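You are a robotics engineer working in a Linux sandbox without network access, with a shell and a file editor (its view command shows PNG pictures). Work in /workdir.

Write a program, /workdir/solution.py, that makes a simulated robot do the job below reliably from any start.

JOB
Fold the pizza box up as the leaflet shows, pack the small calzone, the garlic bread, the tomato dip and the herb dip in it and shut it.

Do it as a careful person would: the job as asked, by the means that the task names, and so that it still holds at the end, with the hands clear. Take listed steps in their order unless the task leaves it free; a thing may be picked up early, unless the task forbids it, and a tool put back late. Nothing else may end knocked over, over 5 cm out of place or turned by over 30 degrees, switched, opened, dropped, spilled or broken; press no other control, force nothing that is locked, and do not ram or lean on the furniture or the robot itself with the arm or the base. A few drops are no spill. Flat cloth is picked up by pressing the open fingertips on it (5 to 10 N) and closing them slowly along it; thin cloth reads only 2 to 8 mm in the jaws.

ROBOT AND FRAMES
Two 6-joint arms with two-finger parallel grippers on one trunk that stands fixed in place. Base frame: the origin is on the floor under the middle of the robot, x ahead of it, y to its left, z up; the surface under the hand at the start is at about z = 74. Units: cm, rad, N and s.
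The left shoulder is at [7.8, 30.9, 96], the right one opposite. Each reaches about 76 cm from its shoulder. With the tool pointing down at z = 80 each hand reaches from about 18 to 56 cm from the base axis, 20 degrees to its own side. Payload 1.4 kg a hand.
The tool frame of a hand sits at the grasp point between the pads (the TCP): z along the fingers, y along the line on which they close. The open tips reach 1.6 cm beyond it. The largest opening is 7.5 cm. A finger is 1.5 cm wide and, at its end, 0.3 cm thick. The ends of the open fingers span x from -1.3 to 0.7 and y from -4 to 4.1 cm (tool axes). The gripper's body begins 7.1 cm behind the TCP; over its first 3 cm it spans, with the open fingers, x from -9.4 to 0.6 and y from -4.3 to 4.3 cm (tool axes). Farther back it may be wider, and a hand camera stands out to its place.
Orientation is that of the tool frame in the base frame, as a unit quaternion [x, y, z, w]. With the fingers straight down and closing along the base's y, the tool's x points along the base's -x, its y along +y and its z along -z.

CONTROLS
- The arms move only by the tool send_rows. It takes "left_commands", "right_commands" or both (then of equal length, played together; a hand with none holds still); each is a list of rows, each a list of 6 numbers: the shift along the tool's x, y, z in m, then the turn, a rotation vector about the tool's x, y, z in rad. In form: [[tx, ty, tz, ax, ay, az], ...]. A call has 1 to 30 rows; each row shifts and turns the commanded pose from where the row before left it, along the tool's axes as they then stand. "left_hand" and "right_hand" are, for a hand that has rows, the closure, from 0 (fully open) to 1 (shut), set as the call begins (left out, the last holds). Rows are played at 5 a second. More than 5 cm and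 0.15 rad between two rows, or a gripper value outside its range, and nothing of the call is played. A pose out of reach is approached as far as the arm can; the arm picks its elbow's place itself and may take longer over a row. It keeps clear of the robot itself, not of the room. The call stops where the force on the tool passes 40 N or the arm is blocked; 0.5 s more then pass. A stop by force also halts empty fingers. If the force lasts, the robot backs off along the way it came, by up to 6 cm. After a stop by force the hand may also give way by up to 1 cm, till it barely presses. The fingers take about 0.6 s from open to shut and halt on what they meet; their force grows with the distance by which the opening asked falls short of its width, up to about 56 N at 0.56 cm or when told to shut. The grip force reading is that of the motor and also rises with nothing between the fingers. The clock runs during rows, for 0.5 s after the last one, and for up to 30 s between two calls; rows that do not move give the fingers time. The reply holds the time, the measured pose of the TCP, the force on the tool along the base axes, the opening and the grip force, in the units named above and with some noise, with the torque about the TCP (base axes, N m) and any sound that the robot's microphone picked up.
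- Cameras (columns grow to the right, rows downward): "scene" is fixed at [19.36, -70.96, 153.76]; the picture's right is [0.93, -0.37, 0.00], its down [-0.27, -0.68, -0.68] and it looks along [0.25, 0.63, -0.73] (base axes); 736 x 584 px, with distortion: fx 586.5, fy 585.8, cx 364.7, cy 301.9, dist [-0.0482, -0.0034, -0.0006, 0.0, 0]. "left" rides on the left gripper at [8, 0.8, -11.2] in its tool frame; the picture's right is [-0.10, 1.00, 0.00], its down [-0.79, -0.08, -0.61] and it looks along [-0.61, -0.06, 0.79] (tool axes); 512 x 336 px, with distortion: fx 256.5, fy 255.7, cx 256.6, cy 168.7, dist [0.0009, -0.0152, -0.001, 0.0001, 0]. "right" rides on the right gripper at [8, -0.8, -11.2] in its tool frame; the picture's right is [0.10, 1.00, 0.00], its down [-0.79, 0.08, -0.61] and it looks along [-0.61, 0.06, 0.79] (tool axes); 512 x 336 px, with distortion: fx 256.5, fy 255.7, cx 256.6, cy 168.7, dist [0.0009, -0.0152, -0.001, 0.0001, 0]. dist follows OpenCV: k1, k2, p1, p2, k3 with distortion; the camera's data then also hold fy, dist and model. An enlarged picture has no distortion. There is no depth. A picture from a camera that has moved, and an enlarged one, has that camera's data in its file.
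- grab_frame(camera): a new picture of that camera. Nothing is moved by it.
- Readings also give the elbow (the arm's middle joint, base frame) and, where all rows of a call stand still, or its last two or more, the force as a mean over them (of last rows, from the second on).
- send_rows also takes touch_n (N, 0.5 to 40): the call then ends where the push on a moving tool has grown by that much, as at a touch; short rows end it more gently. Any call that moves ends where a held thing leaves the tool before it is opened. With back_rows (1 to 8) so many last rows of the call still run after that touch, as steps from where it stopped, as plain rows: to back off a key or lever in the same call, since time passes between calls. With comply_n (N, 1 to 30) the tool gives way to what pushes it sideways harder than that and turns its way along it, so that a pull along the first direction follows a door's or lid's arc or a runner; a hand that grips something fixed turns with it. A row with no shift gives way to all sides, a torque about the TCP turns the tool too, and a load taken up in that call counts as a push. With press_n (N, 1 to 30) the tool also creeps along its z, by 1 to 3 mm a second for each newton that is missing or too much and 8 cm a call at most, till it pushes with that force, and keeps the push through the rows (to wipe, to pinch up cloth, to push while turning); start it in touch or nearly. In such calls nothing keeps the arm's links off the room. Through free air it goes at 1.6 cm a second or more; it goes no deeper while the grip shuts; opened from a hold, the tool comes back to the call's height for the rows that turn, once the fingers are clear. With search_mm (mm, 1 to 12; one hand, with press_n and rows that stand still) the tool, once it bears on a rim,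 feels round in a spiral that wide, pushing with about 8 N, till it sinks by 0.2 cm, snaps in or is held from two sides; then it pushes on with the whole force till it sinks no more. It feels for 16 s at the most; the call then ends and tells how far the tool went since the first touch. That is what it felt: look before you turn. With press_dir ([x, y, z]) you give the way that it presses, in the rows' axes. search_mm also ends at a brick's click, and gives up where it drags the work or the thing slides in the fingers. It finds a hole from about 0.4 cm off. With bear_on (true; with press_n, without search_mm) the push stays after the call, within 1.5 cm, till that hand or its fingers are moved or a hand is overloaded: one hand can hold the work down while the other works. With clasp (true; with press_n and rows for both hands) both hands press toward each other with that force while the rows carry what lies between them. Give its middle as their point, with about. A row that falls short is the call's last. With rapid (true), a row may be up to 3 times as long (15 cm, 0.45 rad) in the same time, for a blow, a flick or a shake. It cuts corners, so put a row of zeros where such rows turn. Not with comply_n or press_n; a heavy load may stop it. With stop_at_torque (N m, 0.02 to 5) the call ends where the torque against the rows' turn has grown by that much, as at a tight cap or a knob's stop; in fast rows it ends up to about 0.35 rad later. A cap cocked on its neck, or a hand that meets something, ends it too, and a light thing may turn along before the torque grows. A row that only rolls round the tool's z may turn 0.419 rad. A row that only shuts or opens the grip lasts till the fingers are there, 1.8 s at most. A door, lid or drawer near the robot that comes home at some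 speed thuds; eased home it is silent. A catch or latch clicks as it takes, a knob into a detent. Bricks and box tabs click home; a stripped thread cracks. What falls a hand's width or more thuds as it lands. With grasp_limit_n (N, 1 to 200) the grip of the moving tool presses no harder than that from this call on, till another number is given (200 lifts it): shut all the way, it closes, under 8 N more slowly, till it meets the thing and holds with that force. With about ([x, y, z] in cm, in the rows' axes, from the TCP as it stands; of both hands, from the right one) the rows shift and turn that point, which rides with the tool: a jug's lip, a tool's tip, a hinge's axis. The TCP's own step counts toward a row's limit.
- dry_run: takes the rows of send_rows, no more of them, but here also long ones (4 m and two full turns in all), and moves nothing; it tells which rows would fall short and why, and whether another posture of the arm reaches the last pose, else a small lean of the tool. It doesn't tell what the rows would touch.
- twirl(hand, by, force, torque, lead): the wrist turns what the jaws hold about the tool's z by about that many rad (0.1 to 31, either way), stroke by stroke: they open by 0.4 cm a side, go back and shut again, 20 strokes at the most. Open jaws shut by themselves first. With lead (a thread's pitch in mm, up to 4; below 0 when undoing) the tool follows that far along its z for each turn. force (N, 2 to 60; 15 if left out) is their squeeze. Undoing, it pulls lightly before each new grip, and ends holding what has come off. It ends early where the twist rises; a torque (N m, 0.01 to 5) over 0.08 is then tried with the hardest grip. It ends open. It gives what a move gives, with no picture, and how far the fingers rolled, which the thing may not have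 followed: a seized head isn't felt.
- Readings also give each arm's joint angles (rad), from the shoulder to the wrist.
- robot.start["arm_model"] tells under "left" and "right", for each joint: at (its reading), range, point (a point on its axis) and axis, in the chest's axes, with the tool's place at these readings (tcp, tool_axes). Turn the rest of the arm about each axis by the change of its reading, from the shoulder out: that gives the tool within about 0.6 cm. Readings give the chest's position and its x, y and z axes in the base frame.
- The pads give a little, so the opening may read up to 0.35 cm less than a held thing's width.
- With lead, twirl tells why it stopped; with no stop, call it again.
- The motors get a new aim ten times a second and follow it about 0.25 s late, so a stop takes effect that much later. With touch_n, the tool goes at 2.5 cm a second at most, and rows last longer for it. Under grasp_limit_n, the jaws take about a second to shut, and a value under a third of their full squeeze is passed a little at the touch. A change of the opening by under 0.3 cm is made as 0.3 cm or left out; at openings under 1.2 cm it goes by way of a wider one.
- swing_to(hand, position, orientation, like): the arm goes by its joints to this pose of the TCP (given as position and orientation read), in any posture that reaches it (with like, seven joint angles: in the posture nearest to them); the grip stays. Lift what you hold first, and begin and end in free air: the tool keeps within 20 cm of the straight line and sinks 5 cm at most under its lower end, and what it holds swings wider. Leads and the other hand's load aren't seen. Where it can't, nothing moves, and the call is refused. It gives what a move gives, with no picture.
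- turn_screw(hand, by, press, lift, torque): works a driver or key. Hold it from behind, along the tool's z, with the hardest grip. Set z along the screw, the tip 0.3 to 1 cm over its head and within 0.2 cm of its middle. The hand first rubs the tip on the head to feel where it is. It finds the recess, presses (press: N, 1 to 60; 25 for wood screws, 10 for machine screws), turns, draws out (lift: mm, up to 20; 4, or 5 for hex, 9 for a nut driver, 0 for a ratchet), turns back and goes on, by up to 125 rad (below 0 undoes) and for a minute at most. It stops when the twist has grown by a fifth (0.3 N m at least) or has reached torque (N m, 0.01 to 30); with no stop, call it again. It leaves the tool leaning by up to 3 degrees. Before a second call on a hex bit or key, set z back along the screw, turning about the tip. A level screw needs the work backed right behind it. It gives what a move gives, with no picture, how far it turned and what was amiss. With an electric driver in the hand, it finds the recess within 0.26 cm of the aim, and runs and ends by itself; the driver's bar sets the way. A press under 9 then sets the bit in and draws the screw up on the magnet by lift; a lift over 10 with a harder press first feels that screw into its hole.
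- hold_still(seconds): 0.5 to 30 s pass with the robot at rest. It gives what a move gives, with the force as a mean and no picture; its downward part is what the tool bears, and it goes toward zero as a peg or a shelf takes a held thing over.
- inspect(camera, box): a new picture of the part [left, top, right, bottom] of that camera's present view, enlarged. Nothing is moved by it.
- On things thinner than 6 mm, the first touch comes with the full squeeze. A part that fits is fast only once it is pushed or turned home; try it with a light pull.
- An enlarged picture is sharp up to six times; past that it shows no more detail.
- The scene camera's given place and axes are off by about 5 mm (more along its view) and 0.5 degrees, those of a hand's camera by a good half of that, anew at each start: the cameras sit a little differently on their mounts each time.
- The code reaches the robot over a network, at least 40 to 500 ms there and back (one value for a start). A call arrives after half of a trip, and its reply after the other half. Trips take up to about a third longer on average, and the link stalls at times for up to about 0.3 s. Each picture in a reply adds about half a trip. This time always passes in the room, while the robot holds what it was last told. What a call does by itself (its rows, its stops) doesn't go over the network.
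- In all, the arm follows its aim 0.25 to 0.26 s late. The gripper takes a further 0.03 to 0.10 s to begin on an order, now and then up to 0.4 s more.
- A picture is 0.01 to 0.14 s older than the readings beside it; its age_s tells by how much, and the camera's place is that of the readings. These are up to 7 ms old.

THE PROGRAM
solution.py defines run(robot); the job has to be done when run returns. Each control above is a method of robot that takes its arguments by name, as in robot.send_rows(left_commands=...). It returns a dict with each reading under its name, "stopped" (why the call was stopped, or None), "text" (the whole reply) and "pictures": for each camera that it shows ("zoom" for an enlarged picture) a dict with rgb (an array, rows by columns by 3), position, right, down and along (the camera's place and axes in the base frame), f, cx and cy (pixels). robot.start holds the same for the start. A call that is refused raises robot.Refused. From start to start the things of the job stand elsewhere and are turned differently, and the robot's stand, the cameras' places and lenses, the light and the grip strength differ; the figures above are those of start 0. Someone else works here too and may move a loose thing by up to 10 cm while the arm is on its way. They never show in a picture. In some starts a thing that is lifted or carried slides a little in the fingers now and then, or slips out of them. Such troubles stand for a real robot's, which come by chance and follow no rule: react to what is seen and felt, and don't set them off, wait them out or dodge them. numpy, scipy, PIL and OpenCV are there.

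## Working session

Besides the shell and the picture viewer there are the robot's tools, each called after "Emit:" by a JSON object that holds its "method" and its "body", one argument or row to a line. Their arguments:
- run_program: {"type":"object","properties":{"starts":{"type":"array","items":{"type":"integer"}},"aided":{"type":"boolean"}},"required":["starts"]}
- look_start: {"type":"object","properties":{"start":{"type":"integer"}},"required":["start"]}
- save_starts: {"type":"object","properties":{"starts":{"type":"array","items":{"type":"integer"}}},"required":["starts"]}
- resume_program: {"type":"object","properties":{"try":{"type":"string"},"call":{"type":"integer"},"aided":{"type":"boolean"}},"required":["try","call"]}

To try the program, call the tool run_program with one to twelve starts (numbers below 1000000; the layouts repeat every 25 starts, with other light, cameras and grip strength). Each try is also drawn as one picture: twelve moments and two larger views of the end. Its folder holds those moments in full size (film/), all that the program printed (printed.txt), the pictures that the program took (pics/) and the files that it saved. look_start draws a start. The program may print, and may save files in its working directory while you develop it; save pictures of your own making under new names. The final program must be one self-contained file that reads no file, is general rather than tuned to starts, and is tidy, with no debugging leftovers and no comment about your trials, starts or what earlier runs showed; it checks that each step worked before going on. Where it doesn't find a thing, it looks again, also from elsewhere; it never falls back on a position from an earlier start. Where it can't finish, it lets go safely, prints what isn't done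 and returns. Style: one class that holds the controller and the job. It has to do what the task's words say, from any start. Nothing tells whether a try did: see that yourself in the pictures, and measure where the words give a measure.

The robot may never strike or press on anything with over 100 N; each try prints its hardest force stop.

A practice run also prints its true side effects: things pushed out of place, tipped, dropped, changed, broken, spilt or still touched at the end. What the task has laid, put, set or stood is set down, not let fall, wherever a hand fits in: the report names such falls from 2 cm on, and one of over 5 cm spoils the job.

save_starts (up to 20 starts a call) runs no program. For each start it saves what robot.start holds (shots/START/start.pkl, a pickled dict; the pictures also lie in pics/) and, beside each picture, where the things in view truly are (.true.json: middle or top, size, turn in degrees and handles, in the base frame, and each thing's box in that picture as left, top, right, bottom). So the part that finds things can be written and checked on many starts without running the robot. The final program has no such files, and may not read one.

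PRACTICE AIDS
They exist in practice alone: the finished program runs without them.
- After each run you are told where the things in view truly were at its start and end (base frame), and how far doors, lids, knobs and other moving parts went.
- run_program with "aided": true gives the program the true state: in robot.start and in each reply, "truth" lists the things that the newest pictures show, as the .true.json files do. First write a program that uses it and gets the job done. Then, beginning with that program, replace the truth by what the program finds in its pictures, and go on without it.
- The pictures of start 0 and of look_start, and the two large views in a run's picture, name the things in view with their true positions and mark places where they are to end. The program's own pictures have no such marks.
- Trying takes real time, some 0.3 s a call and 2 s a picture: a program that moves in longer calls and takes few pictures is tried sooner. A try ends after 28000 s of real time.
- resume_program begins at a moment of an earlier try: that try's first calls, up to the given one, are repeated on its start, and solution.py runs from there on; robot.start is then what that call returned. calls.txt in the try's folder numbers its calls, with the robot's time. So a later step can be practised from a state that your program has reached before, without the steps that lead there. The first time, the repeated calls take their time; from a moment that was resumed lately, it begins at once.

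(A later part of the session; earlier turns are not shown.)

```bash
cd /workdir && wc -l src/*.py && ls dev
```

```text
   416 src/a_geom.py
   312 src/b_vision.py
   375 src/c_motion.py
   255 src/d_looking.py
   335 src/e_ways.py
   836 src/f_steps.py
     4 src/z_run.py
  2533 total
base.py
base0.py
begin.py
build.py
cal0.py
cal1.py
cal_0.py
cam.py
dbg.py
dev.py
dry.py
drym.py
drypack.py
e1.py
e2.py
fit0.py
keys.py
l.sh
last.sh
lay.py
lays.py
lk.py
map1.py
map2.py
mont.py
off.py
old_steps.py
old_steps2.py
poses.json
probe.py
r.sh
sent.py
sub.py
swing2d.py
t.py
vis.py
x1.py
x10.py
x11.py
x12.py
x13.py
x2.py
x3.py
x4.py
x5.py
x6.py
x7.py
x8.py
x9.py
y1.py
```

```bash
cd /workdir && awk '/== fold_flap/,0' runs/077_start109/log.txt | cut -c1-260 | head -120
```

```text
== fold_flap: call 1326, 1509 s, real 2312
spot calzone 0.91 [65.94 42.56 256. ] 1.0
spot garlic bread 0.79 [63.3 29.9 76. ] 1.0
board [64.34 36.96 78. ]
 drawn l [24.1 45.7 0.7] e [0.9 0.1 -0.5] F [7 1 14] w0.00
 drawn l [20.9 45.4 0.8] e [0.5 0.1 -0.4] F [4 0 14] w0.00
 drawn l [20.8 45.4 0.8] e [0.6 0.1 -0.4] F [7 0 14] w0.00
spot calzone 0.94 [62.58 42.08 260. ] 1.0
spot calzone 0.94 [62.58 42.4 260. ] 1.0
spot garlic bread 0.81 [59.94 29.26 76. ] 1.0
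board [61.38 36.4 78. ]
spot garlic bread 0.80 [59.94 29.1 72. ] 1.0
carry garlic bread 2.0 3.7 3.7 [5.13 4.91 7.44 9.96 9.74]
spot garlic bread 0.86 [59.94 28.94 76. ] 1.0
 picked 4.4 N l [23.7 38.8 1.5] e [0. 0. 0.] F [0 0 1] w4.03
 set l [4. 3. 0.7] e [0.1 0.1 0.1] F [0 0 4] w3.86
look 1422 0.78 [39.8 -11.7 5.6] lfe=96(90)
spot garlic bread 0.82 [43.73 -8.49 96. ] 0.27
spot calzone 0.93 [62.58 42.08 260. ] 1.0
carry calzone 8.0 7.3 4.9 [4.7 5.93 9.9 9.75 9.59]
spot calzone 0.68 [63.38 46.72 256. ] 1.0
spot calzone 0.93 [62.74 42.4 260. ] 1.0
carry calzone 20.0 4.7 3.6 [4.75 5.96 9.92 9.75 9.58]
spot calzone 0.77 [63.06 43.2 256. ] 1.0
 picked 3.5 N l [28.3 51.8 1.6] e [0.1 -0.1 0.1] F [2 0 2] w5.13
!! 1467 stopped in row 12 (left hand): the held thing left the tool; the comma
look 1484 0.76 [39.8 -11.7 5.7] rfe=98(90)
spot calzone 0.00 [46.74 26.4 356. ] 0.0
spot calzone 0.05 [45.24 -21.02 0. ] 0.27
spot calzone 0.09 [42.36 -21.66 4. ] 0.27
FAIL 1523 pack:2358 locate:1334 RuntimeError: the calzone is not found
 end
look 1549 0.78 [39.8 -11.5 5.7] lfe=97(90)
spot calzone 0.00 [41.4 -22.14 180. ] 1.0
spot calzone 0.00 [42.68 -20.24 0. ] 0.27
spot calzone 0.00 [35.64 -20.38 0. ] 0.27
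FAIL 1586 pack:2356 move_item:2269 pick:2252 locate:1334 RuntimeError: the calzone is not found
 end
spot calzone 0.00 [49.24 -4.06 52. ] 1.0
spot calzone 0.00 [34.34 -20.74 0. ] 0.27
spot calzone 0.04 [40.92 -22.62 184. ] 1.0
FAIL 1651 pack:2356 move_item:2269 pick:2252 locate:1334 RuntimeError: the calzone is not found
 end
```

```bash
cd /workdir && awk '/== fold_flap/,0' runs/077_start110/log.txt | cut -c1-200 | head -80; ls runs/077_start110 runs/077_start110/film
```

```text
== fold_flap: call 1141, 1333 s, real 2075
spot calzone 0.94 [61.16 42.8 140. ] 1.0
carry calzone 1.7 3.0 3.0 [5.16 4.99 8.83 11.76 9.99]
spot calzone 0.87 [61.32 42.48 136. ] 1.0
 picked 4.8 N l [26.9 51.8 1.7] e [-0.2 -0. 0.1] F [0 0 1] w4.59
!! 1175 stopped in row 30 (left hand): the held thing left the tool; the comma
look 1188 0.74 [40.7 -10.5 11.6] rfe=100(90) rbe=93(100)
spot calzone 0.00 [45.16 26.8 356. ] 0.0
spot calzone 0.03 [50.48 51.14 312. ] 1.0
spot calzone 0.00 [34.7 33.1 356. ] 0.0
FAIL 1227 pack:2358 locate:1334 RuntimeError: the calzone is not found
 end li=14
look 1253 0.71 [40.7 -10.4 11.6] rfe=97(90)
spot garlic bread 0.82 [50.96 51.38 136. ] 1.0
carry garlic bread 5.1 5.2 4.5 [10.54 10.39 10.24 10.09 9.94]
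spot garlic bread 0.70 [50.48 51.22 132. ] 1.0
!! 1275 stopped in row 8 (left hand): the held thing left the tool; the comman
 picked 5.4 N l [22.5 58.2 1.9] e [-0. 0. 0.] F [1 0 1] w3.22
 set l [3.7 3.2 0.8] e [-0.4 0.3 -0.1] F [0 0 1] w3.22
look 1312 0.73 [40.6 -10.5 11.4] lfe=84(90) rfe=97(90)
spot garlic bread 0.88 [44.22 -6.56 104. ] 0.27
spot calzone 0.00 [34.7 33.1 356. ] 0.0
spot calzone 0.06 [44.58 -18.44 12. ] 1.0
spot calzone 0.05 [46.34 -20.2 188. ] 1.0
FAIL 1352 pack:2356 move_item:2269 pick:2252 locate:1334 RuntimeError: the calzone is not found
 end
spot calzone 0.09 [37.06 -20.68 16. ] 0.27
spot calzone 0.02 [34.98 -23.56 72. ] 1.0
spot calzone 0.03 [43.24 -18.28 8. ] 0.27
FAIL 1419 pack:2356 move_item:2269 pick:2252 locate:1334 RuntimeError: the calzone is not found
 end
runs/077_start110:
calls.txt
film
film.png
log.txt
marks.pkl
pics
pics.pkl
printed.txt
sent.pkl
solution.py
views.pkl

runs/077_start110/film:
00_0s.png
01_62s.png
02_151s.png
03_301s.png
04_593s.png
05_824s.png
06_1029s.png
07_1402s.png
08_1524s.png
09_1560s.png
10_1624s.png
11_1656s.png
```

```bash
cd /workdir && grep -n "def " src/f_steps.py && sed -n '/def holds/,/def shut/p' src/f_steps.py
```

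```text
4:    def press(self, way, newtons):
10:    def lift_off(self, hand):
14:    def hold_down(self, *plans):
31:    def take(self, hand, squeeze=200):
36:    def hold_front(self, height=1.5):
47:    def let_go(self, rise, width=OPEN):
52:    def room_at(self, place, aloft):
61:    def best_place(self, liked, plans, aloft):
70:        def work(offset):
82:        def cost(offset):
89:        def around(offset, most=1):
93:        def risk(offset):
108:    def bring(self, liked, *plans, aloft=False):
121:    def take_aloft(self, way):
139:    def until(self, least):
151:    def raise_front(self):
184:    def take_blank(self):
190:    def lean_outward(self):
201:    def start_sides(self):
227:    def lay_front_down(self, plan, liked):
251:    def raise_side(self, side):
282:    def fold_front_ear(self, name):
301:    def sweep(self, name, way, seconds):
311:    def raise_sides(self):
315:    def fold_back_ears(self):
328:    def stroke(self, table):
340:    def seat_tabs(self):
370:    def tabs_are_in(self):
374:    def look_at_front(self):
386:    def crease_front(self):
401:    def roll_front(self):
433:    def press_wall_top(self):
452:    def set_back_ears(self):
463:    def raise_lid(self):
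485:    def fold_wings(self):
506:    def fold_flap(self):
534:    def holds(self, hand):
537:    def close_on(self, item, hand, grasp):
554:    def pick(self, name, hand, target):
573:    def move_item(self, name, hand, target):
596:    def make_room(self):
616:    def grasp_cost(self, name, *gone):
622:    def on_board(self):
625:    def draw_board(self, hand, heading, distance):
637:    def bring_in_reach(self, name, hand):
649:    def pack(self, name):
670:    def bring_for_shutting(self):
673:    def astride(self, way, stance, force=None):
678:    def straddle(self, way):
692:    def swing_lid_over(self):
718:    def tuck_flap(self, swing):
739:    def is_shut(self):
742:    def flap_is_in(self):
745:    def lower_lid(self):
766:    def shut(self):
790:    def stand_clear(self):
803:    def steps(self):
818:    def attempt(self, what, step, creases):
832:    def run(self):
    def holds(self, hand):
        return self.reading[hand + '_finger_force'] > 1.2

    def close_on(self, item, hand, grasp):
        """Lowers the hand around an item, for domed food till it touches down, and shuts it gently."""
        size = item.size[1]
        self.follow(hand, shift(0, 0, .9) @ grasp, pace=1)
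        self.settle(hand, .25)
        self.follow(hand, grasp, width=size + .9, pace=.4)
        if item.round:
            self.settle(hand, .2)
        else:
            self.push(hand, -4 * UP)
            self.slacken(hand)
            self.push(hand, -3 * UP)
        self.grip(hand, size - .85, rows=8, grasp_limit_n=item.squeeze + 1)
        width = self.grip(hand, size - 2, rows=8, grasp_limit_n=item.squeeze)
        self.note('picked %.1f N' % self.reading[hand + '_finger_force'], hand)
        return self.holds(hand) and abs(width - size) < (1 if item.round else 1.65)

    def pick(self, name, hand, target):
        """Takes an item lightly, so that it can be set down at the target; returns the way there."""
        item = ITEMS[name]
        for again in range(4):
            before = self.places[name]
            self.locate(name, hand)
            steady = again and apart(before, self.places[name]) < .6
            way = self.moving_way(name, hand, target)
            self.travel(hand, way.poses[0], OPEN)
            self.settle(hand, .25)
            seen = self.spot(name, self.view(hand))
            if (2 if seen is None else apart(seen, self.places[name])) > (2.5 if steady else 1.3):
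                continue
            if self.close_on(item, hand, way.poses[1]):
                return way
            self.release(hand)
            self.follow(hand, way.poses[0])
        raise RuntimeError('the %s cannot be taken' % name)

    def move_item(self, name, hand, target):
        """Picks an item up and sets it down at a pose, unless it slips out on the way."""
        self.rest(OTHER[hand])
        way = self.pick(name, hand, target)
        above, down = way.setting.poses
        route = np.concatenate([way.poses[1:], way.carrying.poses, [shift(0, 0, 1.2) @ down]])
        try:
            for poses in (route[1], route[2:-1], route[-1]):
                self.follow(hand, poses, 0, pace=2.5)
                self.settle(hand, .3)
                if not self.holds(hand):
                    self.grip(hand, OPEN)
                    return self.lift_off(hand)
            self.follow(hand, shift(0, 0, -.1) @ down, pace=.4)
        except RuntimeError:
            reached = np.linalg.norm((route - self.pose(hand))[:, :3, 3], axis=1).argmin()
            self.holder, self.held_at = hand, route[reached::-1]
            raise
        self.note('set', hand)
        self.release(hand, way.setting.width)
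        self.follow(hand, above)
        self.set_place(name, target)

    def make_room(self):
        """Sets dips that stand where the box will be worked on aside."""
        for name in sorted((name for name in ITEMS if 'dip' in name), key=lambda name: -abs(self.places[name][1, 3])):
            for _ in range(3):
                x, y, _ = here = self.places[name][:3, 3]
                if x > 62 or abs(y) > 45:
                    break
                hand = self.side_of(name)
                spots = GRID[cv2.erode(np.uint8(self.bare_table), np.ones((19, 19))) > 0]
                spots = spots[(spots[:, 1] * np.sign(y) > 50) & (spots[:, 0] > self.table_edge + 5)
                              & (np.linalg.norm((spots - self.arms[hand].point[0])[:, :2], axis=1) < 52)]
                for solid in self.solids([name])[1:]:
                    spots = spots[block_distance(solid, spots) > 7]
                if not len(spots):
                    break
                self.move_item(name, hand, shift(spots[np.linalg.norm(spots - here, axis=1).argmin()]))
                self.locate(name, hand)
        for hand in HANDS:
            self.rest(hand)

    def grasp_cost(self, name, *gone):
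        """How hard an item is to take, once some others have gone."""
        ways = self.rate(self.side_of(name), self.grasp_options(ITEMS[name]),
                         self.solids([name, *gone]), self.places[name])
        return ways[0].cost if ways else 99

    def on_board(self):
        return [name for name in ITEMS if self.places[name][2, 3] > TABLE + BOARD.size[2] / 2]

    def draw_board(self, hand, heading, distance):
        """Slides the board along the table, with the fingertips pressed on it."""
        self.rest(OTHER[hand])
        self.press(self.drawing_way(hand, heading), 21)
        start, force = self.tip(hand), 3 * heading - 21 * UP
        for share in (.5, .8, .8):
            missing = distance - (self.tip(hand) - start) @ heading
            self.follow(hand, shift(share * missing * heading) @ self.goal(hand), force, pace=.3)
            self.note('drawn', hand)
        self.release(hand, 0)
        self.lift_off(hand)

    def bring_in_reach(self, name, hand):
        """Food at the end of the reach is drawn nearer with its board, by less than 4 cm in all."""
        for _ in range(3):
            self.find_board(name, [self.locate(food, hand) for food in self.on_board()])
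            if self.board_drawn > 2.3 or self.grasp_cost(name, *ITEMS) < 4.2:
                return
            before = self.places[name]
            toward = unit((self.arms[hand].point[0] - before[:3, 3]) * (1, 1, 0))
            self.draw_board(hand, toward, 3.8 - self.board_drawn)
            self.locate(name, hand)
            self.board_drawn += apart(before, self.places[name])

    def pack(self, name):
        hand, item = self.side_of(name), ITEMS[name]
        if name in self.on_board() and self.grasp_cost(name, *ITEMS) > 4.2:
            self.bring_in_reach(name, hand)
        if name == 'calzone' and self.grasp_cost(name) > self.grasp_cost(name, 'garlic bread') + 3:
            self.pack('garlic bread')
        for left in range(4, -1, -1):
            facing = self.box @ turn(UP, 180 * (self.front_hand == 'left'))
            target = facing @ shift(*item.place, CARD) @ turn(UP, 90)
            miss = np.linalg.inv(target) @ self.places[name]
            askew = 0 if item.round else 4 * abs(miss[1, 0])
            if max(np.linalg.norm(miss[:2, 3]), askew) < 1.5 + self.variety:
                return
            if left:
                self.move_item(name, hand, target)
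                self.look(hand)
                self.locate(name, hand)
        raise RuntimeError('the %s does not get to its place' % name)

    # ------------------------------------------------------------ shutting

    def bring_for_shutting(self):
        self.bring((40, -12, 9), self.swing_way, self.brace_way, self.cradle_way, aloft=True)

    def astride(self, way, stance, force=None):
        """Aims that take the rear hand to one of its stances astride the lid's crease."""
        k = list(ASTRIDE).index(stance) - len(ASTRIDE)
        return self.course(way.hand, way.poses[k], way.forces[k] if force is None else force, STRADDLE, 1)

    def straddle(self, way):
        """The rear hand opens, keeps one finger on the lid and takes the other down the back wall."""
        for _ in range(3):
            for stance in ('wide', 'over'):
                self.send({way.hand: self.astride(way, stance)})
                self.note(stance, way.hand)
            if (self.pose(way.hand) - self.goal(way.hand))[2, 3] < 1.6:
                break
        else:
            raise RuntimeError('a finger catches on the lid')
        for stance in ('eased', 'holding'):
            self.send({way.hand: self.astride(way, stance)})
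        self.note('holding', way.hand)

    def swing_lid_over(self):
        """The rear hand swings the lid over while the front hand keeps the box from sliding."""
        front, rear = self.front_hand, self.rear_hand
        self.hold_front(2.6)
        if not feasible(self.swing_way, self.brace_way, self.cradle_way):
            self.bring_for_shutting()
        self.push(front, -12 * UP)
        self.look(rear, *LID[:3])
        way, brace, backward = self.swing_way(), self.brace_way(), self.box[:3, 1]
        self.P('brace', brace.cost, brace.q[3])
        self.travel(rear, way.poses[0], 0)
        self.push(front, 2.5 * backward - 12 * UP)
        self.follow(rear, way.poses[1:-len(ASTRIDE)], way.forces[1:-len(ASTRIDE)], pace=1.2)
        self.wait(5)
        self.note('swung', rear)
        self.note('swung', front, pic=True)
        if apart(self.pose(rear), self.goal(rear)) > 2.5 or (self.goal(front) - self.pose(front))[:3, 3] @ backward > 1.3:
            raise RuntimeError('the back wall does not come up')
        self.release(front, 1.5)
        self.holder = None
        self.follow(front, brace.poses[:-2], 2.5 * backward, brace.width)
        self.straddle(way)
        self.note('over', front, pic=True)
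        self.follow(front, brace.poses[-2:], 0)
        return way

    def tuck_flap(self, swing):
        """The front hand bends the flap in and leads it behind the front wall; the rear hand bears the push."""
        front, rear = self.front_hand, self.rear_hand
        way, backward = self.cradle_way(), self.box[:3, 1]
        higher = shift((self.box @ self.hinge('flap') - way.creases[0])[:3, 3])
        self.travel(front, higher @ way.poses[0], way.widths[0])
        self.follow(front, [higher @ way.poses[1], way.poses[1]], pace=.8)
        self.settle(front, .3)
        self.send({rear: self.astride(swing, 'eased', -1.5 * backward)})
        self.note('cradle', front)
        for pose, width, crease, (lid, _, newtons) in zip(way.poses[2:], way.widths, way.creases, CRADLE):
            force = crease[:3, :3] @ (0, newtons, 1.3)
            self.send({front: self.course(front, pose, force, width, .6),
                       rear: self.astride(swing, 'eased', -(force @ backward) * backward)})
            self.note('cradle', front, pic=lid > 80)
        self.send({front: self.course(front, way.poses[-1], 2 * backward - 2 * UP), rear: self.astride(swing, 'home')})
        self.note('home', rear)
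        self.release(front, 6)
        self.back_off(front, 5)
        self.folds.update(back=88, lid=84, flap=88)

    def is_shut(self):
        return self.lid_angle() > 177

    def flap_is_in(self):
        return self.lid_angle() > 180.5 or self.lid_angle() > 167 and self.folds['flap'] > 82

    def lower_lid(self):
        """Ends with the flap behind the front wall and the rear hand holding the lid down."""
        front, rear = self.front_hand, self.rear_hand
        if self.lid_angle() < 137:
            way = self.swing_lid_over()
        else:
            way = self.swing_way()
            self.rest(front)
            self.travel(rear, way.poses[0], way.width)
            self.send({rear: self.astride(way, 'over', 0)})
        for _ in range(3):
            self.send({rear: self.astride(way, 'holding')})
            self.folds.update(back=89, lid=62, flap=60)
            self.look(front, 'lid', 'flap')
            if not self.flap_is_in():
                self.tuck_flap(way)
                self.look(front, 'lid', 'flap')
            if self.flap_is_in():
                return
        raise RuntimeError('the flap does not go in')

    def shut(self):
```

```bash
cd /workdir && grep -n "def " src/e_ways.py && sed -n '/def grasp_cost/,$p' src/e_ways.py; sed -n '/^ITEMS/,/^}/p' src/a_geom.py
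```

```text
4:    def hinge(self, name):
8:    def tipped(self, name, angle):
15:    def best_aloft(self, name, options):
25:    def press_options(points, height=CARD, width=OPEN, yaws=range(0, 360, 30), most=36):
31:    def hold_way(self, hand, options, newtons, work):
43:    def raise_options(self):
58:    def handle_way(self, height, thickness, angle=90, outward=0):
66:    def side_way(self, name):
83:    def flatten_way(self):
93:    def overbend_way(self, name):
106:    def ear_way(self, name):
125:    def sweep_options(self, name, angle, heights):
140:    def sweep_stages(self, name, end):
146:    def sweep_way(self, name, end, alone=False):
153:    def back_ears_way(self):
160:    def roll_options(self, table):
167:    def roll_way(self, table=TUCK, alone=True):
170:    def leaning_options(self):
177:    def leaning_way(self):
182:    def lift_way(self):
195:    def wing_way(self, name):
207:    def flap_way(self):
222:    def swing_way(self):
238:    def brace_way(self):
248:    def cradle_way(self):
265:    def grasp_options(item):
283:    def drawing_way(self, hand, heading):
294:    def setting_way(self, name, hand, grasp, target):
305:    def carrying_way(self, name, hand, grasp, end):
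327:    def moving_way(self, name, hand, target):
ITEMS = {
    'calzone': SimpleNamespace(
        size=vec(10.4, 5.4, 3), outline=oval(8.8, 8.8, 0, 180) - 2.3 * EY, seen_at=1.3,
        round=False, yaws=range(0, 360, 4), tilts=(-4, -10), squeeze=5, place=(-3.5, 3),
        likeness=lambda red, yellow: ramp(red, .26, .36) * ramp(yellow, .2, .3)),
    'garlic bread': SimpleNamespace(
        size=vec(10.4, 4.5, 2.4), outline=oval(10.6, 4.6), seen_at=1.5,
        round=False, yaws=range(0, 180, 4), tilts=(0, -10, 10), squeeze=5, place=(3.9, 3),
        likeness=lambda red, yellow: ramp(yellow - red, .14, .22) * ramp(red, 0, .06)),
    'tomato dip': dip((-5, -4.7), lambda red, yellow: ramp(red - yellow, .1, .4)),
    'herb dip': dip((5, -4.7), lambda red, yellow: ramp(-red, 0, .2))}
BOARD = SimpleNamespace(
    size=vec(27, 11.5, 1), outline=vec((-1, -1, 0), (1, -1, 0), (1, 1, 0), (-1, 1, 0)) * (13.5, 5.75, 0),
    seen_at=1, yaws=range(0, 180, 3), likeness=lambda red, yellow: ramp(red + yellow, .2, .42))
```

```bash
cd /workdir && sed -n '262,$p' src/e_ways.py; cat tmp/cz.py
```

```text
    # ------------------------------------------------------------ ways of moving the food

    @staticmethod
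    def grasp_options(item):
        """The hand comes down around an item: a dip is taken by its middle, the domed food by its foot."""
        grips = itertools.product([0], range(0, 180, 15)) if item.round else itertools.product(
            (-3, -1.5, 0, 1.5, 3), range(-20, 21, 10))
        options = []
        for (along, yaw), tilt, lean, roll in itertools.product(grips, item.tilts, range(-52, 53, 4), (0, 180)):
            pose = turn(UP, yaw) @ finger_pose(0, tilt, lean, roll)
            if item.round:
                depth = np.interp(abs(lean), (40, 48), (1.3, .5))
                pose = shift(0, 0, 2.4) @ pose @ shift(depth * .6 - .3, 0, depth)
            else:
                lower_corner = np.clip(2.5 * pose[2, 0], -.5, .5)
                pose = shift(along, 0, 3 * abs(sin(tilt))) @ pose @ shift(lower_corner, 0, 0)
            cost = ((tilt - item.tilts[0]) / 8) ** 2 + (lean / 25) ** 2
            cost += 0 if item.round else (along / 1.5) ** 4 + (yaw / 10) ** 4
            options.append(option([shift(0, 0, 5) @ pose, pose], OPEN, cost))
        return options

    def drawing_way(self, hand, heading):
        """Shut fingers press on the board beside the food, where it slides without turning."""
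        board, options = self.places['board'], []
        across = np.cross(UP, heading) @ board[:3, :2]
        for point in itertools.product(np.linspace(-10, 10, 17), np.linspace(-3.75, 3.75, 7)):
            if all(block_distance(self.things[name], apply(board, (*point, 1.5))) > 1.2 for name in ITEMS):
                for way in self.press_options([point], BOARD.size[2], 0):
                    way.cost += (across @ point) ** 2 / 6 + 6 / min(BOARD.size[:2] / 2 - np.abs(point))
                    options.append(way)
        return self.best(hand, options, ['board'], frame=board)

    def setting_way(self, name, hand, grasp, target):
        """The hand sets an item down that it has taken at the pose grasp; it may land a little askew."""
        item, options = ITEMS[name], []
        for yaw, lean, tilt in itertools.product(
                range(0, 360, 15 if item.round else 180), range(-24, 25, 6), (-6, 0, 6)):
            askew = spin(np.radians((tilt, lean, 0)), (-.5, 0, .3))
            pose = target @ turn(UP, yaw) @ np.linalg.inv(self.places[name]) @ grasp @ askew
            cost = (lean / 12) ** 2 + (tilt / 5) ** 2 + np.square(difference(grasp, pose)[3:]).sum() / 2
            options.append(option([shift(0, 0, 5) @ pose, pose], item.size[1] + 1.2, cost))
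        return self.best(hand, options, [name], frame=np.eye(4))

    def carrying_way(self, name, hand, grasp, end):
        """The lowest way on which the hand takes an item from the pose grasp to above the pose end."""
        arm, size, shares = self.arms[hand], ITEMS[name].size, np.linspace(0, 1, 25)
        yaw, options = yaw_of(end @ np.linalg.inv(grasp)), []
        step = difference(grasp, turn(UP, -yaw, end[:3, 3]) @ end)
        for around in (yaw, yaw - 360 * np.sign(yaw)):
            straight = [nudge(nudge(grasp, step * share), np.radians(np.r_[0, 0, 0, around * share * UP]))
                        for share in shares]
            for bow, height, rising in itertools.product(
                    range(-21, 22, 7), (2, 5, 7.5, 10, 14, 18, 22), (0, .2, .4, .6)):
                heights = np.interp(shares, (rising - .2, rising, .61, 1), (2, height, height, min(height, 7.5)))
                poses = np.array(straight)
                poses[:, :3, 3] += np.c_[bow * np.sin(np.pi * shares), heights] @ [unit(np.cross(UP, step[:3])), UP]
                options.append(option(poses, size[1], heights.mean() / 3 + abs(bow) / 20))
        a, b, _ = size / 2 - 1.5
        middles = list(itertools.product((-a, 0, a), (-b, b), [1.5]))
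        arm.load = np.c_[apply(np.linalg.inv(grasp) @ self.places[name], middles), np.full(6, 1.5)]
        try:
            return self.best(hand, options, [name], frame=np.eye(4))
        finally:
            arm.load = arm.load[:0]

    def moving_way(self, name, hand, target):
        """The best grasp of an item from which there are ways to carry it and to set it down."""
        for way in self.rate(hand, self.grasp_options(ITEMS[name]), self.solids([name]), self.places[name])[:60]:
            with contextlib.suppress(RuntimeError):
                way.setting = self.setting_way(name, hand, way.poses[1], target)
                way.carrying = self.carrying_way(name, hand, way.poses[1], way.setting.poses[1])
                self.P('carry', name, '%.1f %.1f %.1f' % (way.cost, way.setting.cost, way.carrying.cost), way.carrying.poses[::6, 2, 3] - TABLE)
                return way
        raise RuntimeError('no hand can get at the ' + name)
import sys;A=sys.argv[1:];sys.argv=sys.argv[:1]
exec(open('/workdir/dev/lays.py').read())
import glob
d=glob.glob('/workdir/runs/'+A[0])[0];a,b=map(int,A[1:3])
M=pickle.load(open(d+'/marks.pkl','rb'));m=pickle.loads(M['fold_flap']);arm=m['arms']['left'];G=m['gauge']
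ev=[]
for c,p,r,t in pickle.load(open(d+'/pics.pkl','rb')):
    if 'calzone' in t and t['calzone']['t']==c and a-30<=c<=b: ev.append((c,0,t['calzone']))
for s in pickle.load(open(d+'/sent.pkl','rb')):
    if a<=s[0]<=b and s[1]=='left': ev.append((s[0],1,s))
last=None
for c,k,e in sorted(ev,key=lambda e:e[:2]):
    if k==0:
        C=G@shift(0,0,1)@on_table(*e['centre'][:2],e['yaw']);e=dict(e);e.pop('t');e.pop('name')
        if e!=last: print(c,e,C[:2,3].round(1))
        last=e
    else:
        P=np.linalg.inv(C)@true_pose(arm,e[8])[0]
        print(c,e[2][-2:],apply(P,TIP*UP).round(1),'y',P[:3,1].round(2),'z',P[:3,2].round(2),'F',np.round(e[9]),e[10])
```

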